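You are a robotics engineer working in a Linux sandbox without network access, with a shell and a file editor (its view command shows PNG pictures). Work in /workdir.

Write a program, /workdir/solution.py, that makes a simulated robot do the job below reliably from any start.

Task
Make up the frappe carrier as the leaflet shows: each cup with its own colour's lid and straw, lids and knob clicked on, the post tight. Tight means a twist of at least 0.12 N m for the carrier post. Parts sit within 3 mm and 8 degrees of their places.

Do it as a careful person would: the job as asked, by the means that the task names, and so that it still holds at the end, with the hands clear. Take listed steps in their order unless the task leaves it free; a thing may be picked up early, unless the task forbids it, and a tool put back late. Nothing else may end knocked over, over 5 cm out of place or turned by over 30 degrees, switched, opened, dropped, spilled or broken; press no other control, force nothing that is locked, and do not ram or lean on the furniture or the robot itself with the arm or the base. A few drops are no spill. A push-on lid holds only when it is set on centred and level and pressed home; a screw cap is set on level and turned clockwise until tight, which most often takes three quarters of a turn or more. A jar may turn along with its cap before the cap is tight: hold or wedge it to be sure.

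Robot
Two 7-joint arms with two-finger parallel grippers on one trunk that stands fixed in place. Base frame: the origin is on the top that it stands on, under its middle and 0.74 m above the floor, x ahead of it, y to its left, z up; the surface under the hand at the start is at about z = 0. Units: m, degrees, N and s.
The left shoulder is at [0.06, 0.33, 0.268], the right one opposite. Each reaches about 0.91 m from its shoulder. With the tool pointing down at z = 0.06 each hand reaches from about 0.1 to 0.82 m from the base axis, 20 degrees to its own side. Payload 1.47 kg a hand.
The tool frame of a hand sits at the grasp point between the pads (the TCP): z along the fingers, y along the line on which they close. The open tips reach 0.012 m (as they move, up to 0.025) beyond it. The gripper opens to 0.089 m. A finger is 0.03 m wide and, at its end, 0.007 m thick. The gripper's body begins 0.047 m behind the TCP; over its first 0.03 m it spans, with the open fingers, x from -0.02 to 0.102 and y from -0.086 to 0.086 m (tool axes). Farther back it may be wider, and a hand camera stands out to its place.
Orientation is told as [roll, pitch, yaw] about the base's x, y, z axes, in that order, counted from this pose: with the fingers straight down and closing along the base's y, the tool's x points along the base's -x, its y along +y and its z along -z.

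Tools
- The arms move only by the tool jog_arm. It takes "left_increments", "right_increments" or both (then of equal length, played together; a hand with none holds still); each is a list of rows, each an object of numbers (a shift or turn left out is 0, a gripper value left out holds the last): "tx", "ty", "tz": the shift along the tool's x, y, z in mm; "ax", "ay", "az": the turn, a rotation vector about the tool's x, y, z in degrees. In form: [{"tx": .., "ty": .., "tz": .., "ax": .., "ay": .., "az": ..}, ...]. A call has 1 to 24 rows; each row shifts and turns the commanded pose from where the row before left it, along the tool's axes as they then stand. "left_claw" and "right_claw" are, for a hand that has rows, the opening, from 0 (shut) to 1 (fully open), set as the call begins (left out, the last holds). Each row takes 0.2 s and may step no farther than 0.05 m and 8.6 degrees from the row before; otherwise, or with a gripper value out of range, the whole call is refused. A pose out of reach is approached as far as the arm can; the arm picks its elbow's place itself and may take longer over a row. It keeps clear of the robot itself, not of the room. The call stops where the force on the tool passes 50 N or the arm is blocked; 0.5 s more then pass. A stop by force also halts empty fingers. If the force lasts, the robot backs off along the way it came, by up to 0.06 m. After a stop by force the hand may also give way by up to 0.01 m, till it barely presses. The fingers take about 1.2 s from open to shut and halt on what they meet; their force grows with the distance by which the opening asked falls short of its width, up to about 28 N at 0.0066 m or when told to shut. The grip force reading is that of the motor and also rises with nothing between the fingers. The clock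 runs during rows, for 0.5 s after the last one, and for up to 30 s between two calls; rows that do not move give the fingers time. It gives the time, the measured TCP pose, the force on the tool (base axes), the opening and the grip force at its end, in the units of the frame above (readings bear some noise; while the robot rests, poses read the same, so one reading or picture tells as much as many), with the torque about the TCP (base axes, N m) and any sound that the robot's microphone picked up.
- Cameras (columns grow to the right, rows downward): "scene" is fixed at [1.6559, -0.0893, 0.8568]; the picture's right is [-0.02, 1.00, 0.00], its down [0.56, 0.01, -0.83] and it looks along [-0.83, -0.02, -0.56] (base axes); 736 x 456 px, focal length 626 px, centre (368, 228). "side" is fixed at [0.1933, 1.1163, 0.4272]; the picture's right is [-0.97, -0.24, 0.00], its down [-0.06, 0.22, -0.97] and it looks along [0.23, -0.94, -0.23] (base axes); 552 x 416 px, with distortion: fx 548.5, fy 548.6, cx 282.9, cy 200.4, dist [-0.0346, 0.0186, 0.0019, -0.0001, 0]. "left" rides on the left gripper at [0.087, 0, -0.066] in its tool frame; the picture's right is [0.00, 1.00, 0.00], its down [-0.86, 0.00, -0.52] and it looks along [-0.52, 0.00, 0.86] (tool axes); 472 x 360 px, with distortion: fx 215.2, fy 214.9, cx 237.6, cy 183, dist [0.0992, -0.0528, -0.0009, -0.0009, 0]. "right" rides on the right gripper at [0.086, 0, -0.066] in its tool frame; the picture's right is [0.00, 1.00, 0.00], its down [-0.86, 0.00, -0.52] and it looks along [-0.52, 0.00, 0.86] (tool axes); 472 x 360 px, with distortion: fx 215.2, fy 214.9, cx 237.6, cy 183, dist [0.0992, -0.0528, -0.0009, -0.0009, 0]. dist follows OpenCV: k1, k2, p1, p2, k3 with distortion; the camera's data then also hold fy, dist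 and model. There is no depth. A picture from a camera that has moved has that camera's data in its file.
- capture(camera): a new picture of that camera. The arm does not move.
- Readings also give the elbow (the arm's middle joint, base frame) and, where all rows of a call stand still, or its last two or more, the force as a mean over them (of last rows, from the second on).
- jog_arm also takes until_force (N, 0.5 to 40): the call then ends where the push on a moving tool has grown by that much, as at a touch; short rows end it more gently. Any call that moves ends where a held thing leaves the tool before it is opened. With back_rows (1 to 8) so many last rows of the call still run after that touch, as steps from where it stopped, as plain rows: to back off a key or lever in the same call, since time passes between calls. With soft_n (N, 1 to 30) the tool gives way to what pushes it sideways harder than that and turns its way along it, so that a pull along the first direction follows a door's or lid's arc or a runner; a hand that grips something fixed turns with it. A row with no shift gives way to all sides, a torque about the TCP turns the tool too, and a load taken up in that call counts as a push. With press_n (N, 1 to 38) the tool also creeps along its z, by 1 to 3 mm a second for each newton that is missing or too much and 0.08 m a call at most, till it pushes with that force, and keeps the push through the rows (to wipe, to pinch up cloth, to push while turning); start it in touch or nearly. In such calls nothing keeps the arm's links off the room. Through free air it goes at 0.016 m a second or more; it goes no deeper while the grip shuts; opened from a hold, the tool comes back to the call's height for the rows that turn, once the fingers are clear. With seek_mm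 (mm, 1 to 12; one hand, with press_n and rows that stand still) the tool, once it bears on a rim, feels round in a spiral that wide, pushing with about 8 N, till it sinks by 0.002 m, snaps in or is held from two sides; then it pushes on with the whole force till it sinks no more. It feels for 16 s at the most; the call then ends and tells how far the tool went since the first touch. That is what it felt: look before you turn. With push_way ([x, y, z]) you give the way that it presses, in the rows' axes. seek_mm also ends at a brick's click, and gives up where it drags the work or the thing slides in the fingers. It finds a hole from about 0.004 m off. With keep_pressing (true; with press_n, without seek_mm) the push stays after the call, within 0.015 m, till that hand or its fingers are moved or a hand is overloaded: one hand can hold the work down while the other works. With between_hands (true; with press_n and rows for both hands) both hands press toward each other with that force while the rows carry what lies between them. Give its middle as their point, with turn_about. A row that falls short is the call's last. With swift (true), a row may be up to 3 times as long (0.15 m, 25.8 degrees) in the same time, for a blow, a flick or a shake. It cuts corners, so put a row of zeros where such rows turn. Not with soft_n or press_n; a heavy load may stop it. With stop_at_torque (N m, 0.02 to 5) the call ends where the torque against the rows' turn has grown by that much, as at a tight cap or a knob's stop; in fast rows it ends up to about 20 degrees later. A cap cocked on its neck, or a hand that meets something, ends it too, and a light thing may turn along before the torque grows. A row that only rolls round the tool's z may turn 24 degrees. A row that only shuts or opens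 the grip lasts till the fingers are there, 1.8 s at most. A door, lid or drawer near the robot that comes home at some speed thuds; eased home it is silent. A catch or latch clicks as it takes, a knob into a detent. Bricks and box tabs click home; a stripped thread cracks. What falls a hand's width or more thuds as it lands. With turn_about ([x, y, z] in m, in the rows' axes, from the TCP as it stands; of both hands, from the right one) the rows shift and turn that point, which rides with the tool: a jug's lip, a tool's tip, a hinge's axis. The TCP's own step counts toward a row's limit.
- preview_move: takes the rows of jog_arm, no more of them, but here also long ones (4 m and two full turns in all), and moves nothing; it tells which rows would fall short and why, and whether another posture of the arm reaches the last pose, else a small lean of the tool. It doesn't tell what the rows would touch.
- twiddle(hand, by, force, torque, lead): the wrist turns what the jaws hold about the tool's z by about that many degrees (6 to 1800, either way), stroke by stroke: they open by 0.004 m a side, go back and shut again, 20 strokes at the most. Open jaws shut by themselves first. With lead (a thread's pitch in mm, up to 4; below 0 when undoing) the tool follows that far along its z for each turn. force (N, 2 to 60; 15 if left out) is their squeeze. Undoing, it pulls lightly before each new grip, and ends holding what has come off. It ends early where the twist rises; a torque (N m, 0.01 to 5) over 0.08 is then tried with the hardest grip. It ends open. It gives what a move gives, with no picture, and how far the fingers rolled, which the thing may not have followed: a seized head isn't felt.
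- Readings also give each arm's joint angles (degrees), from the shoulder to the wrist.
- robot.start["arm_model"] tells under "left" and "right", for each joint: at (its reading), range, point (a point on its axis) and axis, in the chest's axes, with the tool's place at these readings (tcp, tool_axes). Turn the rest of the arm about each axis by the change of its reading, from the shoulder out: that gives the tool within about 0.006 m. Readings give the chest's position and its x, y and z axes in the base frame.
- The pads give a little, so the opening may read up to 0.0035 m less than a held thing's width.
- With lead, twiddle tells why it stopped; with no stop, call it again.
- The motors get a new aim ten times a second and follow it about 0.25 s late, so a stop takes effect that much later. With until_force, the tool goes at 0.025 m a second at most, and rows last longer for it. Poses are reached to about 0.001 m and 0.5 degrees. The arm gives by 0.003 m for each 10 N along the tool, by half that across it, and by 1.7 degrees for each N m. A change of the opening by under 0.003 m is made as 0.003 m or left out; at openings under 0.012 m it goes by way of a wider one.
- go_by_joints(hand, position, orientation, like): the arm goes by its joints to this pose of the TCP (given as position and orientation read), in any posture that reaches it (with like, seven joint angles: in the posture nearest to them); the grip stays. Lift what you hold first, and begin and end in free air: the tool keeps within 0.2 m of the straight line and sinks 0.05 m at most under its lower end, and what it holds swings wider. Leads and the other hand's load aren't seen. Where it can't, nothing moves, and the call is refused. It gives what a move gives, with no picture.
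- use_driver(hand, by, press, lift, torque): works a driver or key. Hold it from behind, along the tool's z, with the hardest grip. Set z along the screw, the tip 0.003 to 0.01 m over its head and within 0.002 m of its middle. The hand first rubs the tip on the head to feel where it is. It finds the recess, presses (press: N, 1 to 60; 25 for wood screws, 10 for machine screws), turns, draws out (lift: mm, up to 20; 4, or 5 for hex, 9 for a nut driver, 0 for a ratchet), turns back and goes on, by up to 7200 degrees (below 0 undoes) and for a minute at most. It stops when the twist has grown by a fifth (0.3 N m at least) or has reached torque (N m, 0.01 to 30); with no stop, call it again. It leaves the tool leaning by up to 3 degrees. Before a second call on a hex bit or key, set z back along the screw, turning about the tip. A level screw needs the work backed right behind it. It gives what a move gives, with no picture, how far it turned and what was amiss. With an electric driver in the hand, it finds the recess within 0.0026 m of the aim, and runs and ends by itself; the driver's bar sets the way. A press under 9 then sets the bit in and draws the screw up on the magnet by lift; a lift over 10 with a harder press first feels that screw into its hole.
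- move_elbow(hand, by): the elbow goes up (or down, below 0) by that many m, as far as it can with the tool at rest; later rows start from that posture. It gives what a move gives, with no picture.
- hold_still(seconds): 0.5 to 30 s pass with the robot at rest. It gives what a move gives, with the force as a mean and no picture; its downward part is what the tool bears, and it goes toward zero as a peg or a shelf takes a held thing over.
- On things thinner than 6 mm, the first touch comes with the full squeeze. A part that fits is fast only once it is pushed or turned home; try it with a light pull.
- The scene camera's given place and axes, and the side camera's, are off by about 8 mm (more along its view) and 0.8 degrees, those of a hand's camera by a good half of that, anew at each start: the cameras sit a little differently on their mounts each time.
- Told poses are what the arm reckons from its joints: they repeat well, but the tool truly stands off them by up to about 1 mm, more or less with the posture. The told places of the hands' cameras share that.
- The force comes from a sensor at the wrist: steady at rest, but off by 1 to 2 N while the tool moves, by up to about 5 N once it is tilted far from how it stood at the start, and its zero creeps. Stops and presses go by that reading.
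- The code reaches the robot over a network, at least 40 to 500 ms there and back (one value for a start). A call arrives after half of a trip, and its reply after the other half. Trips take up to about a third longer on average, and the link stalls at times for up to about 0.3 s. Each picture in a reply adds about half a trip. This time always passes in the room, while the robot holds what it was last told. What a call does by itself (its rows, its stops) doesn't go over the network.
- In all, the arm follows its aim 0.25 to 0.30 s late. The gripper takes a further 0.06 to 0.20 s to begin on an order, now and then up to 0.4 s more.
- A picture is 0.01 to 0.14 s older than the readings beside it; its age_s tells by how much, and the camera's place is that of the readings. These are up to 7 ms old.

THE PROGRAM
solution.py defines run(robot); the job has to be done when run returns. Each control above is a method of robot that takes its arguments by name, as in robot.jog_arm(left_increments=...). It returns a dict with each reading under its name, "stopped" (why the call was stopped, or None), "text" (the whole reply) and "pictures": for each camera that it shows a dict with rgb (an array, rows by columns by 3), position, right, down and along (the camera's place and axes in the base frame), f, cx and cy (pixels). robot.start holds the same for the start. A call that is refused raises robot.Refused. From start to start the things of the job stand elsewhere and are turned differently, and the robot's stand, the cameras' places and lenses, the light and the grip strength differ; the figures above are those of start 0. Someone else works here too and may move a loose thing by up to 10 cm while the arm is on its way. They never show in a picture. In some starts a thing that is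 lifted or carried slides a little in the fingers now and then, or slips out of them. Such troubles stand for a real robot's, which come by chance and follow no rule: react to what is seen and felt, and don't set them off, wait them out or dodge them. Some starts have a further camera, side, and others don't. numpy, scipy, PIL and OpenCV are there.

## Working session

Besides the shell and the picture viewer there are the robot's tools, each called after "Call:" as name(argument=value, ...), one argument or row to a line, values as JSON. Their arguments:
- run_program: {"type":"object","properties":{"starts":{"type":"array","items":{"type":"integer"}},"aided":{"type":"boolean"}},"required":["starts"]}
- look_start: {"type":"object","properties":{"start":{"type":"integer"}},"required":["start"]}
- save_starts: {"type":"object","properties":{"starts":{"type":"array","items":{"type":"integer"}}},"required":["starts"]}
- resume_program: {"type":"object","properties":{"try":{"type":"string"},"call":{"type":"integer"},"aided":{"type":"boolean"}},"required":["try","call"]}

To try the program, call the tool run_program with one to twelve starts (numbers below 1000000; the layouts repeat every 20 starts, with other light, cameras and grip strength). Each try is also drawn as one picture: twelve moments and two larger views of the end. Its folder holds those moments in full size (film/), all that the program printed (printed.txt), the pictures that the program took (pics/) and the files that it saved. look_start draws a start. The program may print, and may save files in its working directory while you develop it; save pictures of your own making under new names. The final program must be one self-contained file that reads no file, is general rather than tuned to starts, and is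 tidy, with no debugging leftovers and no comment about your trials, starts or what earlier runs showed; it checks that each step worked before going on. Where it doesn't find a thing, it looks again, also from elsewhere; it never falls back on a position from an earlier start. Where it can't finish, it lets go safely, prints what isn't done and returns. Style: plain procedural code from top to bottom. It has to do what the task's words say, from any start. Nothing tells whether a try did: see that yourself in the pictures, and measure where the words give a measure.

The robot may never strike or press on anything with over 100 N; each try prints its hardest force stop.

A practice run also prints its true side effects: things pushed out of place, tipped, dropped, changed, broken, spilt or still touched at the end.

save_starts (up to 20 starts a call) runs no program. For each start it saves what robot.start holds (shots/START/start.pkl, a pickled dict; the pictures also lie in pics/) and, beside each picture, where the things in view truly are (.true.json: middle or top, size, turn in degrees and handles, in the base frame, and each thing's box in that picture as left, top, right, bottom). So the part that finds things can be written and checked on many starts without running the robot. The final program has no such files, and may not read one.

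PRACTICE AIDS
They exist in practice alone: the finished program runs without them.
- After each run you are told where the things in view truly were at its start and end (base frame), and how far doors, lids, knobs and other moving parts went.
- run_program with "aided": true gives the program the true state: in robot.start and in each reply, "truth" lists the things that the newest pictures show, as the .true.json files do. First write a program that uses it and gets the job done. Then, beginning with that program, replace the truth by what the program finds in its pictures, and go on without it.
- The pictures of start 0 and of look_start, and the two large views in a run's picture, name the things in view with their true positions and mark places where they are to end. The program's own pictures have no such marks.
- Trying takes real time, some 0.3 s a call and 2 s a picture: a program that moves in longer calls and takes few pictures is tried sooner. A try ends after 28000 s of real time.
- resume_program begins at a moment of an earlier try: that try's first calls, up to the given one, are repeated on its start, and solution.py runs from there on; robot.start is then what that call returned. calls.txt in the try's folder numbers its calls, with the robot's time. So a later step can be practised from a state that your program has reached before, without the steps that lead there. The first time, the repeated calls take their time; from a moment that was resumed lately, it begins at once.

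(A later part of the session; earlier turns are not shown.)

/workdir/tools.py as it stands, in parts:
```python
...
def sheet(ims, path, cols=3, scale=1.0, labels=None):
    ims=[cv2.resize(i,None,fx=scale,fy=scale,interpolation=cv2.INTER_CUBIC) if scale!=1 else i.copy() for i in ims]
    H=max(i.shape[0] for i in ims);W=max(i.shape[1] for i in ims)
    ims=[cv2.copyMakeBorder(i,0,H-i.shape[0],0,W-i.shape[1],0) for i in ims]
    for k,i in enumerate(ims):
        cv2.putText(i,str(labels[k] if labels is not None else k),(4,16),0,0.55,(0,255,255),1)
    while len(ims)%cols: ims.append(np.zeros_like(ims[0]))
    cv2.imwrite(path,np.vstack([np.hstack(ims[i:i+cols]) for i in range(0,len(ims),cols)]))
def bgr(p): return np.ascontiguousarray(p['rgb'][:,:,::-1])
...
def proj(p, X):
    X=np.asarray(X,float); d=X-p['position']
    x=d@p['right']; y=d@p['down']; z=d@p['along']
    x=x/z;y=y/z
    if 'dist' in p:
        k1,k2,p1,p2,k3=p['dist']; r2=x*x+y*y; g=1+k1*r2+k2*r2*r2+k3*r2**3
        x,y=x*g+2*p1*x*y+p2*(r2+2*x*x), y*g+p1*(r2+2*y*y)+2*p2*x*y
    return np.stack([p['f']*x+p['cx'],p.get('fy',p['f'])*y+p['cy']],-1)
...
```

Call:
run_program(
  starts=[0,20,40],
  aided=true,
)

```text
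start 0: the program ran to its end; ended at 82 s after 57 calls; force stops 0; side effects: none; picture: runs/004_start0/film.png
truly, at the start (base frame, m): red frappe cup middle [0.616, -0.285, 0.058], turned -110.0 degrees; red drinking straw middle [0.271, 0.09, 0.085], turned 135.0 degrees; blue frappe cup middle [0.52, -0.3, 0.058], turned 133.0 degrees; blue drinking straw middle [0.22, 0.141, 0.085], turned 135.0 degrees; yellow frappe cup middle [0.454, -0.252, 0.058], turned -169.0 degrees; yellow drinking straw middle [0.296, 0.064, 0.085], turned 135.0 degrees; green frappe cup middle [0.628, -0.404, 0.058], turned -20.0 degrees; green drinking straw middle [0.245, 0.115, 0.085], turned 135.0 degrees; milk portion pot middle [0.357, -0.148, 0.022], turned -130.0 degrees; milk portion pot middle [0.536, 0.037, 0.022], turned 30.0 degrees; milk portion pot middle [0.284, 0.192, 0.022], turned 168.0 degrees; milk portion pot middle [0.214, 0.067, 0.022], turned 115.0 degrees; coffee tin middle [0.392, 0.143, 0.042], turned -57.0 degrees; sugar tin middle [0.368, 0.032, 0.042], turned -162.0 degrees; carrier post middle [0.301, -0.039, 0.089], turned 135.0 degrees; carrying knob middle [0.267, 0.012, 0.025], turned -108.0 degrees
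truly, at the end (base frame, m): red frappe cup middle [0.616, -0.285, 0.058], turned -110.0 degrees; red drinking straw middle [0.271, 0.09, 0.085], turned 135.0 degrees; blue frappe cup middle [0.52, -0.3, 0.058], turned 133.0 degrees; blue drinking straw middle [0.22, 0.141, 0.085], turned 135.0 degrees; yellow frappe cup middle [0.454, -0.252, 0.058], turned -169.0 degrees; yellow drinking straw middle [0.296, 0.064, 0.085], turned 135.0 degrees; green frappe cup middle [0.628, -0.404, 0.058], turned -20.0 degrees; green drinking straw middle [0.245, 0.115, 0.085], turned 135.0 degrees; milk portion pot middle [0.357, -0.148, 0.022], turned -130.0 degrees; milk portion pot middle [0.536, 0.037, 0.022], turned 30.0 degrees; milk portion pot middle [0.284, 0.192, 0.022], turned 168.0 degrees; milk portion pot middle [0.214, 0.067, 0.022], turned 115.0 degrees; coffee tin middle [0.392, 0.143, 0.042], turned -57.0 degrees; sugar tin middle [0.368, 0.032, 0.042], turned -162.0 degrees; carrier post middle [0.301, -0.039, 0.089], turned 135.0 degrees; carrying knob middle [0.267, 0.012, 0.025], turned -108.0 degrees
9.2 [] 2.2 [-4.1, 13.0, 4.5, 97.0, -1.0, 70.2, -44.4] [0.1, 0.3, -0.2]
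snap right 13 1.9 None
goj right [ 0.55 -0.35  0.3 ] [   0.    0. -110.] [0.5499, -0.35, 0.3007] [0.3, 0.0, -110.1] None 61.3 1.8 [ -2.   2.   0. 103.   0.  75. -72.] [0.] [-7.1, 1.9, 4.9, 102.8, -0.2, 75.1, -72.1] [-0.2, 0.0, 0.1]
snap right 14 1.4 None
goj right [ 0.45 -0.15  0.3 ] [  0.   0. 180.] [0.4502, -0.1497, 0.2998] [0.3, 0.3, -179.9] None 64.8 3.4 [ 25. -10.   0. 115.   0.  74.  25.] [0.] [25.2, -9.7, -0.2, 115.6, -0.4, 74.0, 25.0] [0.0, 0.3, 0.0]
goj left [0.3  0.06 0.24] [  0.   0. 180.] [0.2996, 0.0596, 0.2397] [-0.2, 0.0, 179.9] None 66.8 2.8 [ 48. -21.   0. 136.  -0.  65.  48.] [0.] [47.2, -21.3, 1.2, 136.1, 0.3, 65.3, 48.0] [0.1, 0.1, 0.2]
snap left 15 1.6 None
move left [ 0.3 -0.   0.2] [0.3007, 0.0006, 0.2002] [0.0, 0.1, -134.5] None 69.4 [] 2.5 [42.4, -10.1, 11.1, 132.3, 2.1, 57.6, 97.6] [-0.3, -0.3, 0.4]
snap left 16 2.0 None
goj left [0.35 0.2  0.3 ] [  0.   0. 180.] [0.35, 0.2001, 0.3002] [-0.1, 0.0, -179.8] None 72.4 2.9 [ 24. -32.   0. 134.  -0.  78.  24.] [0.] [23.4, -31.7, 0.6, 134.1, 0.3, 77.6, 24.1] [0.1, -0.3, 0.2]
goj left [0.45 0.1  0.33] [  0. -59. -90.] [0.4499, 0.1004, 0.3301] [0.1, -58.9, -90.2] None 74.8 3.9 [  6. -14.   0. 131.  64.  72.  69.] [0.] [6.0, -14.0, -0.2, 130.7, 63.5, 72.1, 69.1] [-0.7, -0.7, -0.4]
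snap left 17 2.0 None
goj right [ 0.45 -0.15  0.3 ] [ 0.  0. 90.] [0.4504, -0.1503, 0.3] [0.0, -0.2, 89.8] None 78.1 3.5 [ 25. -10.   0. 115.   0.  74. 115.] [0.] [22.6, -9.7, 1.8, 115.5, 0.5, 74.1, 114.6] [0.2, 0.2, -0.1]
snap left 18 2.0 None
snap left 19 1.6 None
snap right 20 1.5 None
clock: 80.9
left_position: [0.45, 0.1003, 0.33]
left_orientation: [0.4, -58.9, -90.5]
left_contact_force: [-0.5, -0.3, -0.2]
left_mean force: [-0.52, -0.38, -0.22]
left_ft_torque: [0.0, -0.02, 0.07]
left_finger_gap: 0.0887
left_gripper_force: 0.2
left_joint angles: [6.0, -14.0, -0.2, 130.7, 63.6, 72.0, 69.0]
left_elbow: [0.04, 0.3322, 0.5649]
right_position: [0.4503, -0.1503, 0.3001]
right_orientation: [0.0, -0.2, 89.9]
right_contact_force: [0.2, 0.1, 0.0]
right_mean force: [0.2, 0.12, 0.02]
right_ft_torque: [-0.02, 0.03, 0.0]
right_finger_gap: 0.0
right_gripper_force: 22.6
right_joint angles: [22.7, -9.7, 1.8, 115.5, 0.5, 74.1, 114.5]
right_elbow: [0.062, -0.3271, 0.5661]
right joints allow a turn about the tool's z of: [60.0, -290.0]
chest position: [0.0001, -0.0, 0.2681]
chest axes: [[1.0, 0.0, 0.0], [0.0, 1.0, 0.0], [0.0, 0.0, 1.0]]
T1 1798355612.9326577

start 20: the program ran to its end; ended at 83 s after 57 calls; force stops 0; side effects: none; picture: runs/004_start20/film.png
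truly, at the start (base frame, m): red frappe cup middle [0.616, -0.285, 0.058], turned -110.0 degrees; red drinking straw middle [0.271, 0.09, 0.085], turned 135.0 degrees; blue frappe cup middle [0.52, -0.3, 0.058], turned 133.0 degrees; blue drinking straw middle [0.22, 0.141, 0.085], turned 135.0 degrees; yellow frappe cup middle [0.454, -0.252, 0.058], turned -169.0 degrees; yellow drinking straw middle [0.296, 0.064, 0.085], turned 135.0 degrees; green frappe cup middle [0.628, -0.404, 0.058], turned -20.0 degrees; green drinking straw middle [0.245, 0.115, 0.085], turned 135.0 degrees; milk portion pot middle [0.357, -0.148, 0.022], turned -130.0 degrees; milk portion pot middle [0.536, 0.037, 0.022], turned 30.0 degrees; milk portion pot middle [0.284, 0.192, 0.022], turned 168.0 degrees; milk portion pot middle [0.214, 0.067, 0.022], turned 115.0 degrees; coffee tin middle [0.392, 0.143, 0.042], turned -57.0 degrees; sugar tin middle [0.368, 0.032, 0.042], turned -162.0 degrees; carrier post middle [0.301, -0.039, 0.089], turned 135.0 degrees; carrying knob middle [0.267, 0.012, 0.025], turned -108.0 degrees
truly, at the end (base frame, m): red frappe cup middle [0.616, -0.285, 0.058], turned -110.0 degrees; red drinking straw middle [0.271, 0.09, 0.085], turned 135.0 degrees; blue frappe cup middle [0.52, -0.3, 0.058], turned 133.0 degrees; blue drinking straw middle [0.22, 0.141, 0.085], turned 135.0 degrees; yellow frappe cup middle [0.454, -0.252, 0.058], turned -169.0 degrees; yellow drinking straw middle [0.296, 0.064, 0.085], turned 135.0 degrees; green frappe cup middle [0.628, -0.404, 0.058], turned -20.0 degrees; green drinking straw middle [0.245, 0.115, 0.085], turned 135.0 degrees; milk portion pot middle [0.357, -0.148, 0.022], turned -130.0 degrees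; milk portion pot middle [0.536, 0.037, 0.022], turned 30.0 degrees; milk portion pot middle [0.284, 0.192, 0.022], turned 168.0 degrees; milk portion pot middle [0.214, 0.067, 0.022], turned 115.0 degrees; coffee tin middle [0.392, 0.143, 0.042], turned -57.0 degrees; sugar tin middle [0.368, 0.032, 0.042], turned -162.0 degrees; carrier post middle [0.301, -0.039, 0.089], turned 135.0 degrees; carrying knob middle [0.267, 0.012, 0.025], turned -108.0 degrees
 [] 2.5 [-4.4, 12.4, 4.9, 98.0, -1.1, 69.4, -43.9] [-0.1, 0.2, -0.3]
snap right 13 1.8 None
goj right [ 0.55 -0.35  0.3 ] [   0.    0. -110.] [0.5504, -0.3501, 0.2999] [0.0, 0.1, -109.9] None 62.0 1.9 [ -2.   2.   0. 103.   0.  75. -72.] [0.] [-7.4, 2.2, 5.2, 102.6, -0.1, 75.2, -72.3] [0.2, 0.3, 0.0]
snap right 14 1.4 None
goj right [ 0.45 -0.15  0.3 ] [  0.   0. 180.] [0.4501, -0.1501, 0.2999] [0.2, 0.0, 179.9] None 66.2 3.8 [ 25. -10.   0. 115.   0.  74.  25.] [0.] [23.9, -9.6, 0.8, 115.4, 0.0, 74.2, 24.9] [0.1, 0.1, -0.2]
goj left [0.3  0.06 0.24] [  0.   0. 180.] [0.3, 0.0597, 0.2403] [-0.1, 0.1, 179.9] None 68.2 3.0 [ 48. -21.   0. 136.   0.  65.  48.] [0.] [47.2, -21.4, 1.1, 136.1, 0.3, 65.3, 48.1] [0.1, 0.3, 0.3]
snap left 15 1.4 None
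move left [ 0.3 -0.   0.2] [0.3005, -0.0003, 0.2002] [0.0, -0.1, -135.0] None 70.7 [] 2.4 [42.4, -10.0, 11.0, 132.3, 2.4, 57.5, 97.1] [0.1, 0.6, 0.1]
snap left 16 1.5 None
goj left [0.35 0.2  0.3 ] [  0.   0. 180.] [0.3497, 0.2003, 0.2998] [0.1, -0.1, -180.0] None 73.6 3.9 [ 24. -32.   0. 134.   0.  78.  24.] [0.] [23.1, -31.7, 0.7, 134.1, 0.5, 77.7, 23.7] [0.1, 0.3, -0.2]
goj left [0.45 0.1  0.33] [  0. -59. -90.] [0.4502, 0.1, 0.3294] [-0.3, -58.9, -89.6] None 76.0 3.5 [  6. -14.   0. 131.  64.  72.  69.] [0.] [6.7, -14.0, -0.7, 130.8, 63.6, 71.7, 69.4] [0.4, 0.1, -0.3]
snap left 17 2.0 None
goj right [ 0.45 -0.15  0.3 ] [ 0.  0. 90.] [0.4498, -0.1497, 0.2996] [0.1, 0.0, 89.9] None 79.2 2.9 [ 25. -10.   0. 115.   0.  74. 115.] [0.] [21.4, -9.5, 3.1, 115.4, 0.6, 74.3, 114.5] [0.2, 0.2, -0.2]
snap left 18 1.8 None
snap left 19 1.5 None
snap right 20 1.5 None
clock: 81.9
left_position: [0.4499, 0.0999, 0.3298]
left_orientation: [0.0, -59.0, -89.8]
left_contact_force: [0.4, 0.0, -0.1]
left_mean force: [0.47, 0.03, -0.09]
left_ft_torque: [-0.01, 0.05, -0.04]
left_finger_gap: 0.0888
left_gripper_force: 0.1
left_joint angles: [6.7, -14.1, -0.7, 130.9, 63.6, 71.6, 69.3]
left_elbow: [0.0399, 0.3331, 0.565]
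right_position: [0.4499, -0.1497, 0.2995]
right_orientation: [0.1, 0.0, 89.9]
right_contact_force: [0.2, -0.1, 0.2]
right_mean force: [0.06, -0.04, 0.02]
right_ft_torque: [0.02, 0.03, 0.0]
right_finger_gap: 0.0
right_gripper_force: 17.8
right_joint angles: [21.4, -9.5, 3.1, 115.4, 0.6, 74.3, 114.4]
right_elbow: [0.062, -0.3262, 0.5661]
right joints allow a turn about the tool's z of: [60.0, -290.0]
chest position: [0.0002, 0.0001, 0.2679]
chest axes: [[1.0, 0.0, 0.0], [0.0, 1.0, 0.0], [0.0, 0.0, 1.0]]
T1 1798355615.6806889

start 40: the program ran to its end; ended at 83 s after 57 calls; force stops 0; side effects: none; picture: runs/004_start40/film.png
truly, at the start (base frame, m): red frappe cup middle [0.616, -0.285, 0.058], turned -110.0 degrees; red drinking straw middle [0.271, 0.09, 0.085], turned 135.0 degrees; blue frappe cup middle [0.52, -0.3, 0.058], turned 133.0 degrees; blue drinking straw middle [0.22, 0.141, 0.085], turned 135.0 degrees; yellow frappe cup middle [0.454, -0.252, 0.058], turned -169.0 degrees; yellow drinking straw middle [0.296, 0.064, 0.085], turned 135.0 degrees; green frappe cup middle [0.628, -0.404, 0.058], turned -20.0 degrees; green drinking straw middle [0.245, 0.115, 0.085], turned 135.0 degrees; milk portion pot middle [0.357, -0.148, 0.022], turned -130.0 degrees; milk portion pot middle [0.536, 0.037, 0.022], turned 30.0 degrees; milk portion pot middle [0.284, 0.192, 0.022], turned 168.0 degrees; milk portion pot middle [0.214, 0.067, 0.022], turned 115.0 degrees; coffee tin middle [0.392, 0.143, 0.042], turned -57.0 degrees; sugar tin middle [0.368, 0.032, 0.042], turned -162.0 degrees; carrier post middle [0.301, -0.039, 0.089], turned 135.0 degrees; carrying knob middle [0.267, 0.012, 0.025], turned -108.0 degrees
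truly, at the end (base frame, m): red frappe cup middle [0.616, -0.285, 0.058], turned -110.0 degrees; red drinking straw middle [0.271, 0.09, 0.085], turned 135.0 degrees; blue frappe cup middle [0.52, -0.3, 0.058], turned 133.0 degrees; blue drinking straw middle [0.22, 0.141, 0.085], turned 135.0 degrees; yellow frappe cup middle [0.454, -0.252, 0.058], turned -169.0 degrees; yellow drinking straw middle [0.296, 0.064, 0.085], turned 135.0 degrees; green frappe cup middle [0.628, -0.404, 0.058], turned -20.0 degrees; green drinking straw middle [0.245, 0.115, 0.085], turned 135.0 degrees; milk portion pot middle [0.357, -0.148, 0.022], turned -130.0 degrees; milk portion pot middle [0.536, 0.037, 0.022], turned 30.0 degrees; milk portion pot middle [0.284, 0.192, 0.022], turned 168.0 degrees; milk portion pot middle [0.214, 0.067, 0.022], turned 115.0 degrees; coffee tin middle [0.392, 0.143, 0.042], turned -57.0 degrees; sugar tin middle [0.368, 0.032, 0.042], turned -162.0 degrees; carrier post middle [0.301, -0.039, 0.089], turned 135.0 degrees; carrying knob middle [0.267, 0.012, 0.025], turned -108.0 degrees
1 [-4.6, 13.3, 5.2, 96.5, -1.3, 70.7, -44.2] [-0.1, -0.1, 0.1]
snap right 13 1.8 None
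goj right [ 0.55 -0.35  0.3 ] [   0.    0. -110.] [0.5495, -0.3502, 0.2999] [0.2, -0.1, -110.1] None 62.3 2.7 [ -2.   2.   0. 103.  -0.  75. -72.] [0.] [-7.7, 1.9, 5.5, 102.9, -0.3, 75.0, -72.0] [-0.6, 0.0, 0.2]
snap right 14 1.7 None
goj right [ 0.45 -0.15  0.3 ] [  0.   0. 180.] [0.4497, -0.1502, 0.2999] [0.3, -0.1, -179.9] None 65.8 3.1 [ 25. -10.   0. 115.  -0.  74.  25.] [0.] [24.1, -9.5, 0.7, 115.3, -0.1, 74.4, 24.7] [-0.3, -0.1, 0.0]
goj left [0.3  0.06 0.24] [  0.   0. 180.] [0.2999, 0.0598, 0.2399] [0.1, 0.0, 179.8] None 67.9 2.8 [ 48. -21.   0. 136.   0.  65.  48.] [0.] [46.8, -21.5, 1.4, 136.3, 0.6, 65.1, 47.7] [-0.1, 0.1, -0.1]
snap left 15 1.6 None
move left [ 0.3 -0.   0.2] [0.3004, -0.0001, 0.2001] [0.1, 0.1, -134.6] None 70.5 [] 2.3 [42.0, -10.0, 11.5, 132.4, 2.3, 57.4, 97.5] [-0.2, 0.4, -0.1]
snap left 16 1.5 None
goj left [0.35 0.2  0.3 ] [  0.   0. 180.] [0.3499, 0.2001, 0.2999] [0.1, 0.2, 179.9] None 73.6 4.0 [ 24. -32.   0. 134.   0.  78.  24.] [0.] [23.6, -31.9, 0.5, 134.4, 0.2, 77.3, 23.8] [-0.2, 0.5, 0.2]
goj left [0.45 0.1  0.33] [  0. -59. -90.] [0.4504, 0.1004, 0.3297] [-0.3, -59.0, -89.7] None 75.9 3.1 [  6. -14.   0. 131.  64.  72.  69.] [0.] [6.1, -14.0, -0.4, 130.7, 63.6, 72.0, 69.3] [0.3, 0.8, -1.1]
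snap left 17 2.2 None
goj right [ 0.45 -0.15  0.3 ] [ 0.  0. 90.] [0.4501, -0.1499, 0.2999] [0.2, -0.1, 89.9] None 79.3 3.4 [ 25. -10.   0. 115.  -0.  74. 115.] [0.] [21.5, -9.5, 2.9, 115.3, 0.7, 74.3, 114.3] [-0.1, 0.0, 0.0]
snap left 18 1.6 None
snap left 19 2.0 None
snap right 20 1.7 None
clock: 82.2
left_position: [0.4501, 0.1002, 0.33]
left_orientation: [0.0, -59.0, -90.0]
left_contact_force: [0.3, 0.8, -0.8]
left_mean force: [0.33, 0.74, -0.78]
left_ft_torque: [-0.1, 0.11, -0.01]
left_finger_gap: 0.089
left_gripper_force: 0.1
left_joint angles: [6.2, -14.1, -0.3, 130.8, 63.7, 71.9, 69.2]
left_elbow: [0.0398, 0.332, 0.5649]
right_position: [0.45, -0.1499, 0.2998]
right_orientation: [0.2, -0.1, 90.0]
right_contact_force: [0.0, 0.2, 0.0]
right_mean force: [-0.06, 0.03, 0.06]
right_ft_torque: [-0.03, -0.02, 0.01]
right_finger_gap: 0.0
right_gripper_force: 22.8
right_joint angles: [21.6, -9.5, 2.9, 115.3, 0.7, 74.3, 114.2]
right_elbow: [0.062, -0.326, 0.5661]
right joints allow a turn about the tool's z of: [60.0, -290.0]
chest position: [-0.0, -0.0001, 0.268]
chest axes: [[1.0, 0.0, 0.0], [0.0, 1.0, 0.0], [0.0, 0.0, 1.0]]
T1 1798355616.760882
```

```bash
cd /workdir; head -32 runs/004_start0/printed.txt | cut -c1-210; python3 -c "
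from tools import *
L=pickle.load(open('runs/004_start0/log.pkl','rb'))
idx=[0,1,3,5,6,7,9,11,12,14,15,16]
sheet([bgr(L[i][1]['pictures'][L[i][0]]) for i in idx],'tmp/a.png',3,labels=idx)
idx=[17,18,19,20]
sheet([bgr(L[i][1]['pictures'][L[i][0]]) for i in idx],'tmp/b.png',2,1.5,labels=idx)
"
```

```text
T0 1798355474.3884072
goj left [0.35 0.3  0.3 ] [  0.   0. 180.] [0.3501, 0.3, 0.3] [-0.2, 0.1, -179.9] None 3.9 6.1 [  6. -37.   0. 138.  -0.  79.   6.] [0.] [4.5, -37.2, 1.2, 137.7, 0.5, 79.4, 5.4] [0.1, -0.1, 0.5]
goj right [ 0.5  -0.1   0.25] [  0.   0. 180.] [0.5002, -0.1001, 0.2499] [0.1, 0.0, -179.9] None 8.4 6.8 [ 28.   4.   0. 108.   0.  67.  28.] [0.] [37.0, 4.5, -9.7, 108.1, 0.8, 67.6, 26.9] [0.2, 0.4, -0.2]
snap right 0 2.2 None
[0.5, -0.1002, 0.2498] [0.0, 0.0, 180.0] 10.2
move right [ 0.5  -0.1   0.25] [0.5, -0.1002, 0.2498] [0.0, 0.0, -180.0] None 11.2 [] 1.6 [37.0, 4.4, -9.7, 108.2, 0.8, 67.5, 27.0] [0.1, 0.3, -0.1]
move right [ 0.5  -0.1   0.25] [0.5, -0.099, 0.2509] [0.0, 0.0, -180.0] None 12.3 [] 1.6 [37.0, 4.4, -9.6, 108.0, 0.8, 67.7, 27.1] [0.1, 0.0, -0.4]
[0.5, -0.0991, 0.2508] [0.0, 0.0, -180.0] 13.4
[0.5011, -0.0994, 0.2508] [0.0, 0.0, 180.0] 14.4
[0.501, -0.0993, 0.2509] [0.0, 0.0, 180.0] 15.5
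[0.501, -0.0994, 0.2509] [0.0, 0.0, 180.0] 16.5
move right [ 0.5  -0.1   0.16] [0.5004, -0.1007, 0.1595] [0.0, -0.1, -134.8] None 18.6 [] 2.9 [33.8, 9.5, -6.5, 117.2, 1.3, 53.5, -18.6] [-0.4, 0.3, 0.2]
snap right 1 2.0 None
move right [ 0.49  -0.075  0.14 ] [0.4904, -0.0751, 0.1398] [0.0, 0.1, 134.7] None 22.3 [] 4.2 [41.7, 11.8, -11.6, 117.8, 3.0, 50.6, 73.8] [-0.3, 0.0, 0.1]
snap right 2 1.7 None
move right [ 0.49  -0.075  0.08 ] [0.4903, -0.0749, 0.0802] [0.1, 0.0, 134.8] None 24.0 [] 1.8 [40.9, 17.9, -10.6, 120.6, 4.8, 41.9, 72.4] [-0.1, 0.6, 0.3]
snap right 3 2.2 None
move right [ 0.49  -0.075  0.16 ] [0.489, -0.0749, 0.1606] [-0.2, 0.0, 135.1] None 26.0 [] 2.4 [41.2, 9.8, -11.0, 116.8, 2.4, 53.4, 73.8] [0.0, -0.1, 0.1]
move right [ 0.49  -0.075  0.16 ] [0.4899, -0.0749, 0.1592] [-0.2, 0.0, 60.2] None 28.9 [] 3.6 [46.1, 10.3, -16.0, 116.6, 3.4, 53.4, 148.0] [-0.1, 0.3, -0.1]
snap right 4 1.5 None
move right [ 0.49  -0.075  0.25 ] [0.4904, -0.0756, 0.2503] [0.3, -0.2, 59.9] None 30.8 [] 2.7 [45.6, 5.1, -15.8, 107.4, 1.9, 67.6, 149.3] [0.0, 0.2, -0.1]
goj right [ 0.47 -0.08  0.22] [  0.  20. 135.] [0.4699, -0.0797, 0.2199] [0.0, 19.9, 135.0] None 33.0 3.0 [ 40.   1.   0. 119. -23.  60.  96.] [0.] [48.5, 1.0, -8.9, 119.2, -22.8, 59.9, 96.2] [0.1, 0.0, 0.1]
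snap right 5 1.7 None
goj right [0.55 0.03 0.2 ] [  0.   0. 135.] [0.5502, 0.0302, 0.1998] [0.2, -0.2, 135.1] None 35.3 3.3 [36. 28.  0. 83.  0. 68. 81.] [0.] [37.1, 28.6, -1.0, 82.9, 0.7, 68.8, 80.8] [0.2, 0.0, -0.2]
move right [0.536 0.037 0.07 ] [0.5365, 0.0368, 0.0713] [-0.3, 0.3, 134.9] None 36.8 [] 2.5 [38.4, 35.1, -0.9, 94.7, 0.4, 49.9, 82.5] [-0.2, 0.0, 0.5]
snap right 6 1.5 None
move right [0.56 0.   0.06] [0.5598, 0.0004, 0.0586] [0.1, 0.0, 134.9] None 38.7 [] 2.0 [34.6, 36.2, -1.3, 95.2, 1.1, 48.8, 77.9] [-0.1, 0.0, -0.1]
snap right 7 1.5 None
move right [0.56 0.   0.22] [0.5595, -0.0007, 0.22] [0.1, 0.0, 134.9] None 40.9 [] 2.3 [34.6, 25.6, -1.6, 84.2, 0.7, 70.3, 78.1] [-0.4, 0.2, -0.2]
move right [ 0.7 -0.1  0.2] [0.7008, -0.0991, 0.1992] [0.0, 0.0, -179.8] None 43.1 [] 3.2 [18.4, 48.6, 3.1, 50.3, -2.3, 81.1, 20.5] [-0.2, 0.0, -0.4]
snap right 8 1.6 None
move right [ 0.7  -0.1   0.06] [0.6999, -0.0998, 0.0602] [0.1, 0.0, -179.9] None 45.4 [] 2.6 [18.1, 53.1, 2.8, 65.3, -2.6, 61.6, 20.9] [0.0, 0.1, 0.2]
```

View /workdir/tmp/a.png

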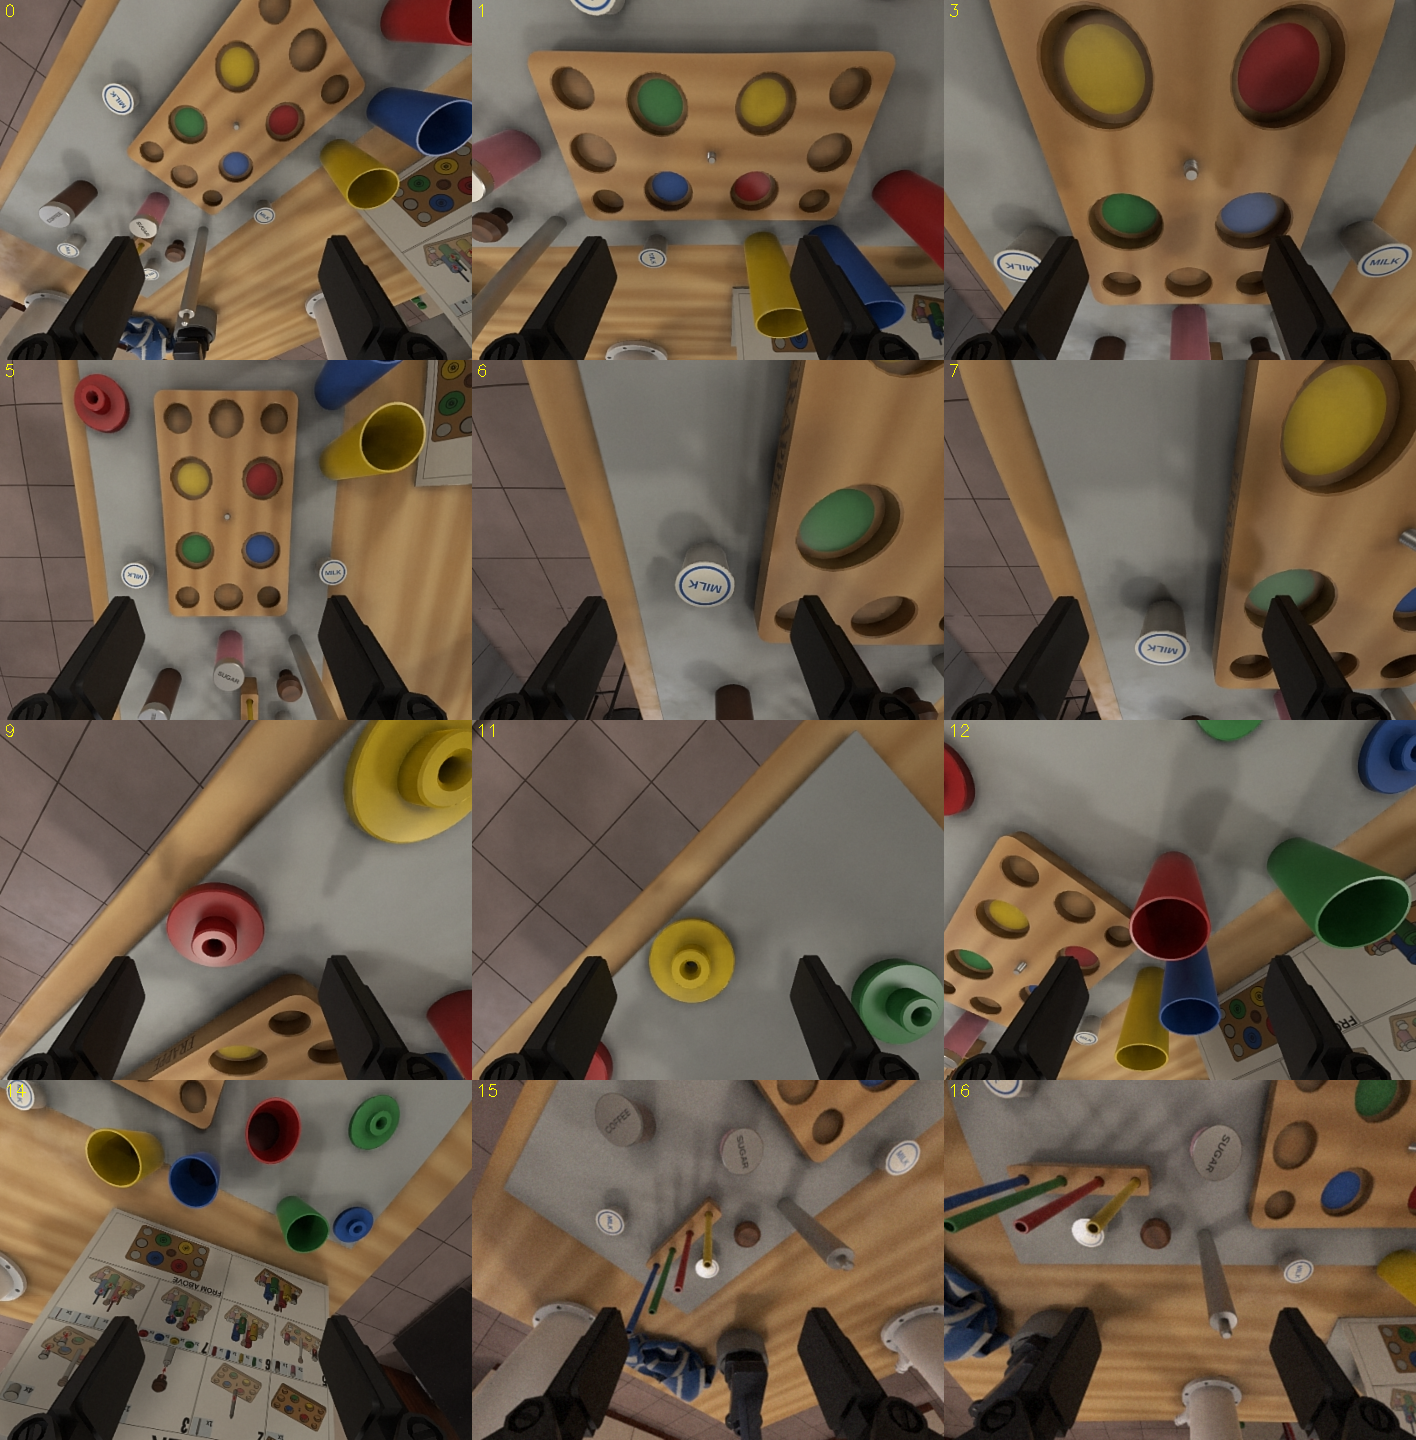

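View /workdir/tmp/b.png

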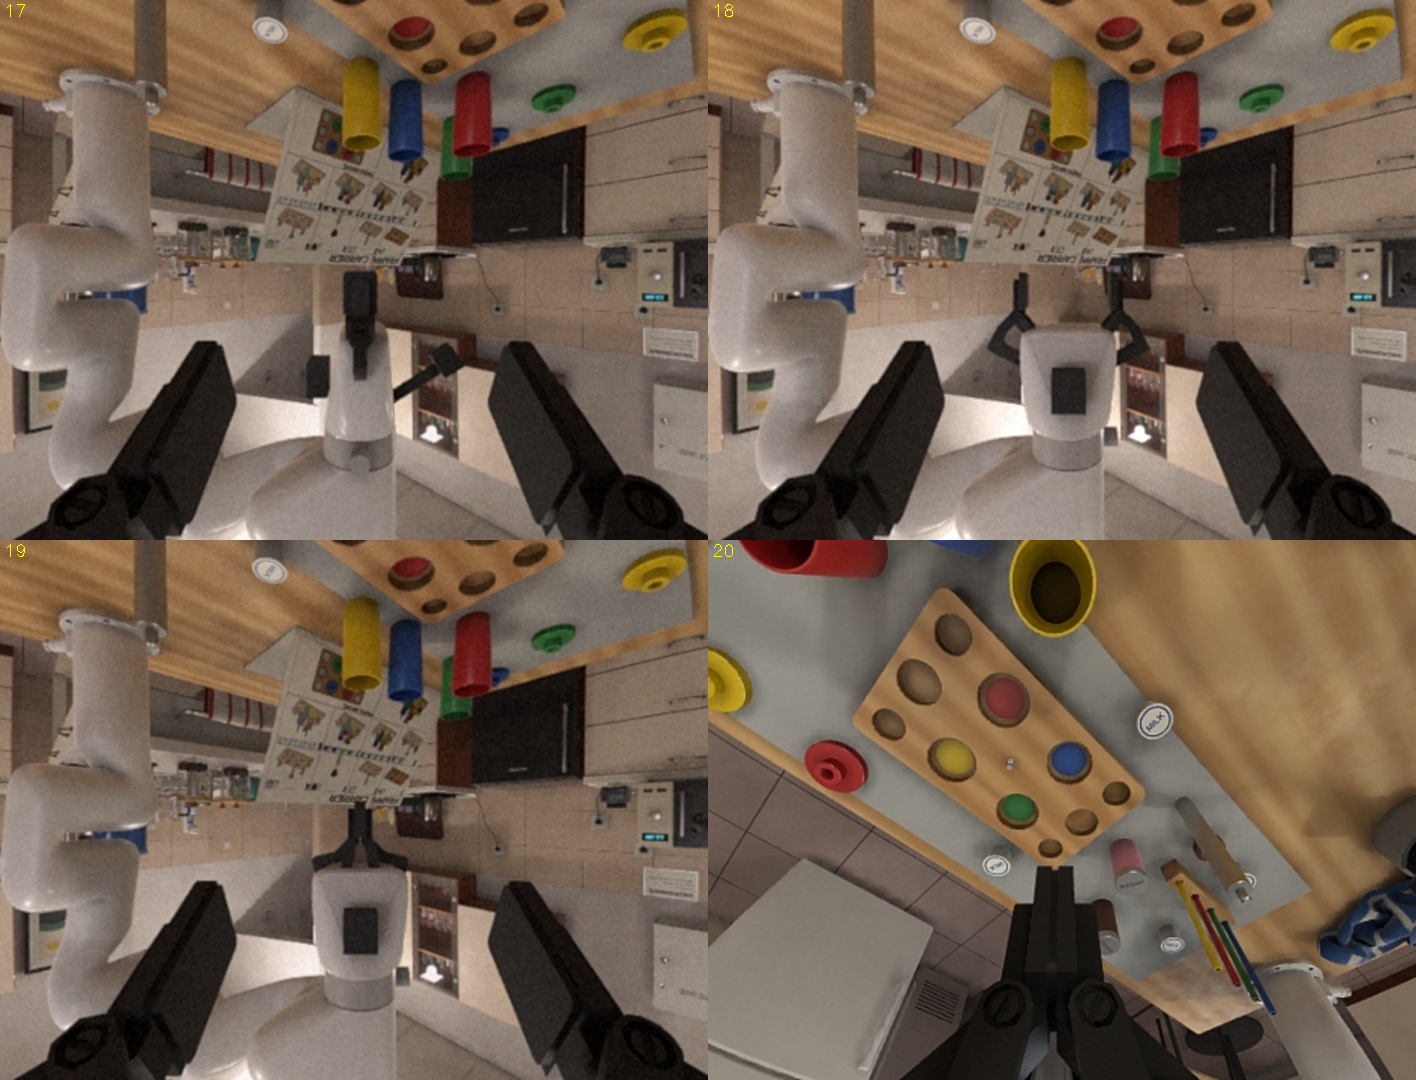

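```bash
cd /workdir
python3 -c "
from tools import *
L=pickle.load(open('runs/004_start0/log.pkl','rb'))
def rect(p,z,c,yaw,W,H,res):
    u=np.array([np.cos(yaw),np.sin(yaw),0]);v=np.array([-u[1],u[0],0])
    a,b=np.meshgrid(np.arange(-W,W,res),np.arange(H,-H,-res))
    X=np.array([c[0],c[1],z])+a[...,None]*u+b[...,None]*v
    uv=proj(p,X).astype(np.float32)
    o=cv2.remap(bgr(p),uv[...,0],uv[...,1],cv2.INTER_CUBIC)
    for k in np.arange(-0.15,0.151,0.05):
        cv2.line(o,(int((k+W)/res),0),(int((k+W)/res),o.shape[0]),(255,255,255),1)
        cv2.line(o,(0,int((k+H)/res)),(o.shape[1],int((k+H)/res)),(255,255,255),1)
    return o
sheet([rect(L[i][1]['pictures'][L[i][0]],0.03,(0.484,-0.074),np.radians(135),0.16,0.1,0.0005) for i in (1,5)],'tmp/a.png',2)
def crop(i,x,y,w=60): return cv2.resize(bgr(L[i][1]['pictures'][L[i][0]])[max(0,y-w):y+w,max(0,x-w):x+w],(360,360),interpolation=cv2.INTER_CUBIC)
L2=pickle.load(open('runs/004_start20/log.pkl','rb'))
ims=[crop(3,247,168,25),crop(7,218,270,45),crop(9,215,205,60),crop(9,405,65,65),crop(11,440,280,50),crop(1,25,225,35),crop(0,180,300,45),crop(20,355,225,35)]
sheet(ims,'tmp/b.png',4)
"
```

```text
(no output)
```

View /workdir/tmp/a.png

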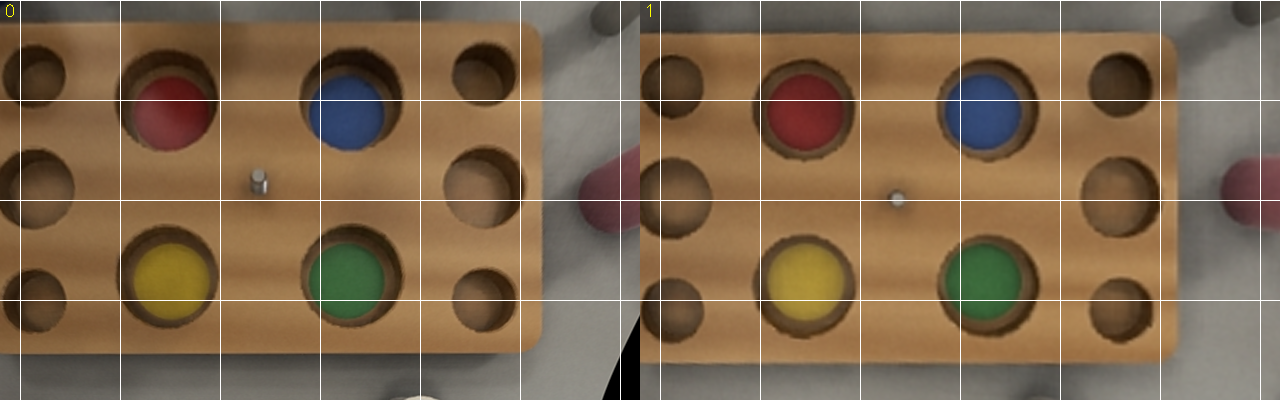

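View /workdir/tmp/b.png

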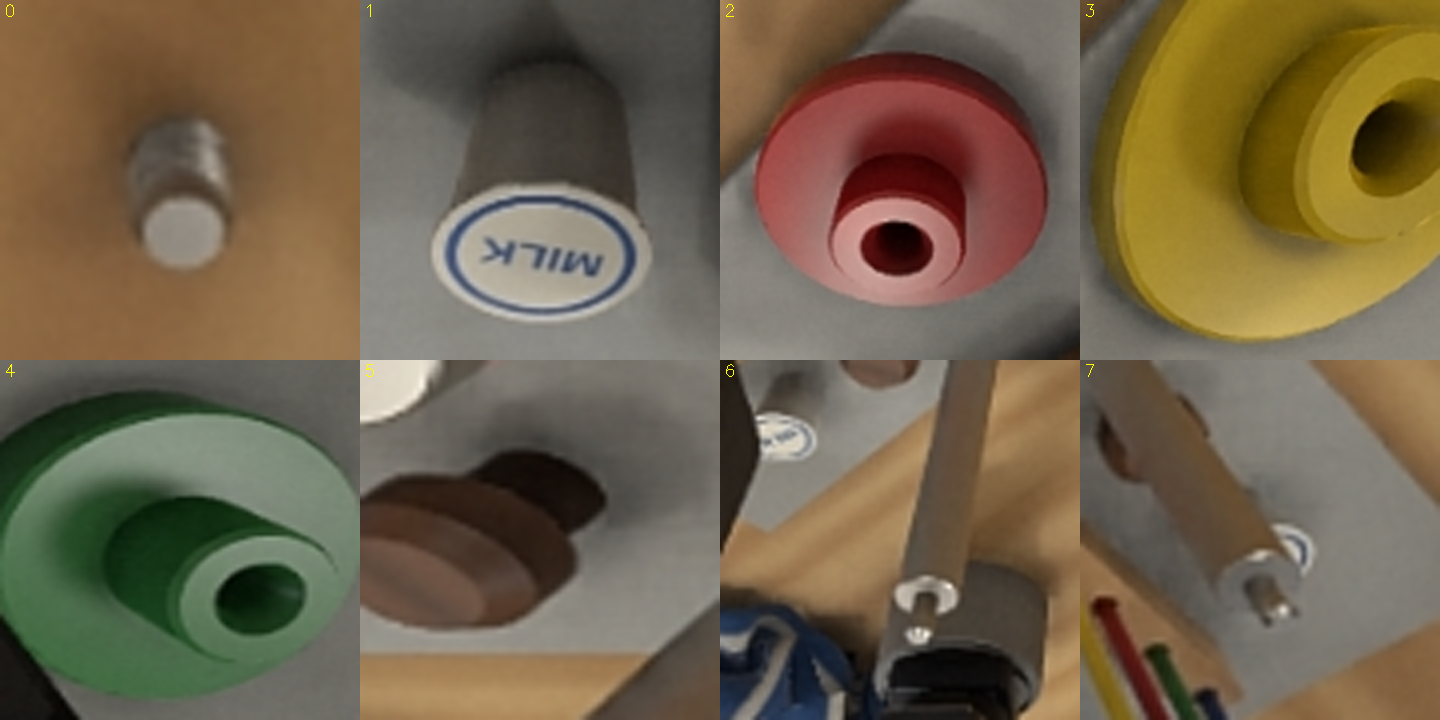

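```bash
cd /workdir; cat > geo.py <<'EOF'
# dev: measure the kit by multi-view edge fits
from tools import *
from scipy.spatial.transform import Rotation as Rot
from scipy.optimize import least_squares
np.set_printoptions(precision=4,suppress=True,linewidth=200)
def mkview(name,p):
    K=np.array([[p['f'],0,p['cx']],[0,p.get('fy',p['f']),p['cy']],[0,0,1]])
    h,w=p['rgb'].shape[:2]
    mx,my=cv2.initUndistortRectifyMap(K,np.array(p.get('dist',np.zeros(5)),float),None,K,(w,h),cv2.CV_32FC1)
    img=cv2.remap(p['rgb'].astype(np.float32),mx,my,cv2.INTER_CUBIC,borderMode=cv2.BORDER_REPLICATE)
    ok=(mx>2)&(my>2)&(mx<w-3)&(my<h-3)
    dark=cv2.dilate(cv2.morphologyEx((img.max(2)<45).astype(np.uint8),cv2.MORPH_OPEN,np.ones((9,9))),np.ones((9,9)))>0
    dark[:225]=False
    return dict(name=name,raw=img,img=cv2.GaussianBlur(img,(0,0),0.7),ok=ok&~dark,K=K,P0=p['position'],C0=np.stack([p['right'],p['down'],p['along']],1))
def cam(v,cal): return v['P0']+v['C0']@cal[:3], v['C0']@Rot.from_rotvec(cal[3:]).as_matrix()
def pr(v,cal,X):
    P,C=cam(v,cal); d=(X-P)@C
    return d[...,:2]/np.maximum(d[...,2:],1e-3)*np.diag(v['K'])[:2]+v['K'][:2,2]
def snap(v,uv,n,reach,pol=None):
    s=np.arange(-reach-1,reach+1.01,0.5)
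    q=(uv[:,None]+s[None,:,None]*n[:,None]).astype(np.float32)
    I=cv2.remap(v['img'],q[...,0],q[...,1],cv2.INTER_LINEAR)
    g=I[:,2:]-I[:,:-2]; s=s[1:-1]
    m=np.linalg.norm(g,axis=2) if pol is None else np.maximum(0,g@np.array(pol,float))
    pk=(m[:,1:-1]>=m[:,2:])&(m[:,1:-1]>=m[:,:-2])
    k=np.argmax(pk*m[:,1:-1]*np.exp(-0.5*(s[1:-1]/reach*1.3)**2),1)+1; i=np.arange(len(uv))
    a,b,c=m[i,k-1],m[i,k],m[i,k+1]
    off=s[k]+0.25*(a-c)/np.minimum(a-2*b+c,-1e-6)
    h,w=v['ok'].shape; u=np.round(uv).astype(int)
    ok=(u[:,0]>=0)&(u[:,0]<w)&(u[:,1]>=0)&(u[:,1]<h); ok[ok]=v['ok'][u[ok,1],u[ok,0]]
    return off,ok*pk[i,k-1]*np.clip(b/12,0,1)*(b>3)
def draw(v,uv,w,sc=2):
    o=cv2.resize(np.clip(v['raw'][:,:,::-1],0,255).astype(np.uint8),None,fx=sc,fy=sc,interpolation=cv2.INTER_CUBIC)
    for (x,y),k in zip(uv,w):
        if abs(x)<2000 and abs(y)<2000: cv2.circle(o,(int((x+0.5)*sc-0.5+0.5),int((y+0.5)*sc-0.5+0.5)),1 if sc>2 else 0,(0,255,0) if k>0 else (255,0,255),-1)
    return o
def views(run):
    return [mkview(h,r['pictures'][h]) for h,r in pickle.load(open(f'runs/{run}/log.pkl','rb'))]
def carrier_pts(c,g):
    ax,ay,rc,tx,rt,px,py,rp,z=g
    W=[(sx*ax,sy*ay,rc) for sx in(-1,1) for sy in(-1,1)]+[(sx*tx,0,rt) for sx in(-1,1)]+[(sx*px,sy*py,rp) for sx in(-1,1) for sy in(-1,1)]
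    t=np.linspace(0,2*np.pi,36,endpoint=False); e=np.stack([np.cos(t),np.sin(t),0*t],1)
    X=np.concatenate([np.array([x,y,z])+r*e for x,y,r in W]); N=np.tile(e,(10,1))
    R=Rot.from_rotvec([0,0,c[2]]).as_matrix()
    return X@R.T+[c[0],c[1],0],N@R.T
def normals(v,cal,X,T,N):
    uv=pr(v,cal,X); t=pr(v,cal,X+1e-4*T)-uv; n=np.stack([t[:,1],-t[:,0]],1); n/=np.linalg.norm(n,axis=1,keepdims=True)+1e-12
    return uv,n*np.sign(np.sum(n*(pr(v,cal,X+1e-4*N)-uv),1))[:,None]
if __name__=='__main__':
  out={}
  for run in ('004_start0','004_start20','004_start40'):
    V=views(run); use=[0,1,2,3,4,5,20]
    th=np.r_[np.zeros(6),0.5057,-0.0955,np.radians(135),0.046,0.044,0.025,0.112,0.020,0.112,0.056,0.016,0.03]
    for it,reach in enumerate((12,10,8,6,4,3,2,2,1.5)):
        obs=[]
        for i in use:
            X,N=carrier_pts(th[6:9],th[9:]); uv,n=normals(V[i],th[:6],X,np.cross([0,0,1],N),N)
            off,w=snap(V[i],uv,n,reach,(0.8,0.5,0)); obs.append((V[i],uv+off[:,None]*n,n,w))
        nf=9 if it<4 else len(th)
        def res(x):
            t=np.r_[x,th[nf:]]; X,N=carrier_pts(t[6:9],t[9:])
            return np.concatenate([w*np.sum((pr(v,t[:6],X)-q)*n,1) for v,q,n,w in obs]+[t[:3]/0.005,t[3:6]/0.01])
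        r=least_squares(res,th[:nf],loss='cauchy',f_scale=reach/5,x_scale=1e-3); th[:nf]=r.x
    print(run,th[:3]*1000,np.degrees(th[3:6]),th[6:8],np.degrees(th[8]),th[9:]*1000,np.median(np.abs(r.fun[r.fun!=0])))
    out[run]=th
  pickle.dump(out,open('tmp/cal.pkl','wb'))
  X,N=carrier_pts(th[6:9],th[9:])
  sheet([draw(v,pr(v,th[:6],X),w) for v,q,n,w in obs[1:4:2]],'tmp/a.png',2)
EOF
python3 geo.py
```

```text
004_start0 [ 2.9465 -1.862   3.6835] [ 0.1863  0.1725 -0.0223] [ 0.5047 -0.1018] 135.2290124559465 [ 45.8009  43.7608  25.406  111.5235  20.0759 111.5288  55.7447  15.8587  27.2468] 0.18047031628343443
004_start20 [-4.2429 -1.3841  0.2756] [-0.3247  0.3499  0.1695] [ 0.5048 -0.101 ] 135.01370425509833 [ 45.9397  43.9093  25.2841 111.7367  19.9539 111.7466  55.8385  15.6445  27.0639] 0.19504415502694805
004_start40 [ 4.1298 -5.8699  9.1863] [ 0.1205  0.1839 -0.1823] [ 0.5058 -0.1034] 135.17660177565398 [ 45.9901  43.8904  25.3714 111.8578  20.0451 111.8424  55.9119  15.7881  26.4942] 0.19790427720964987
```

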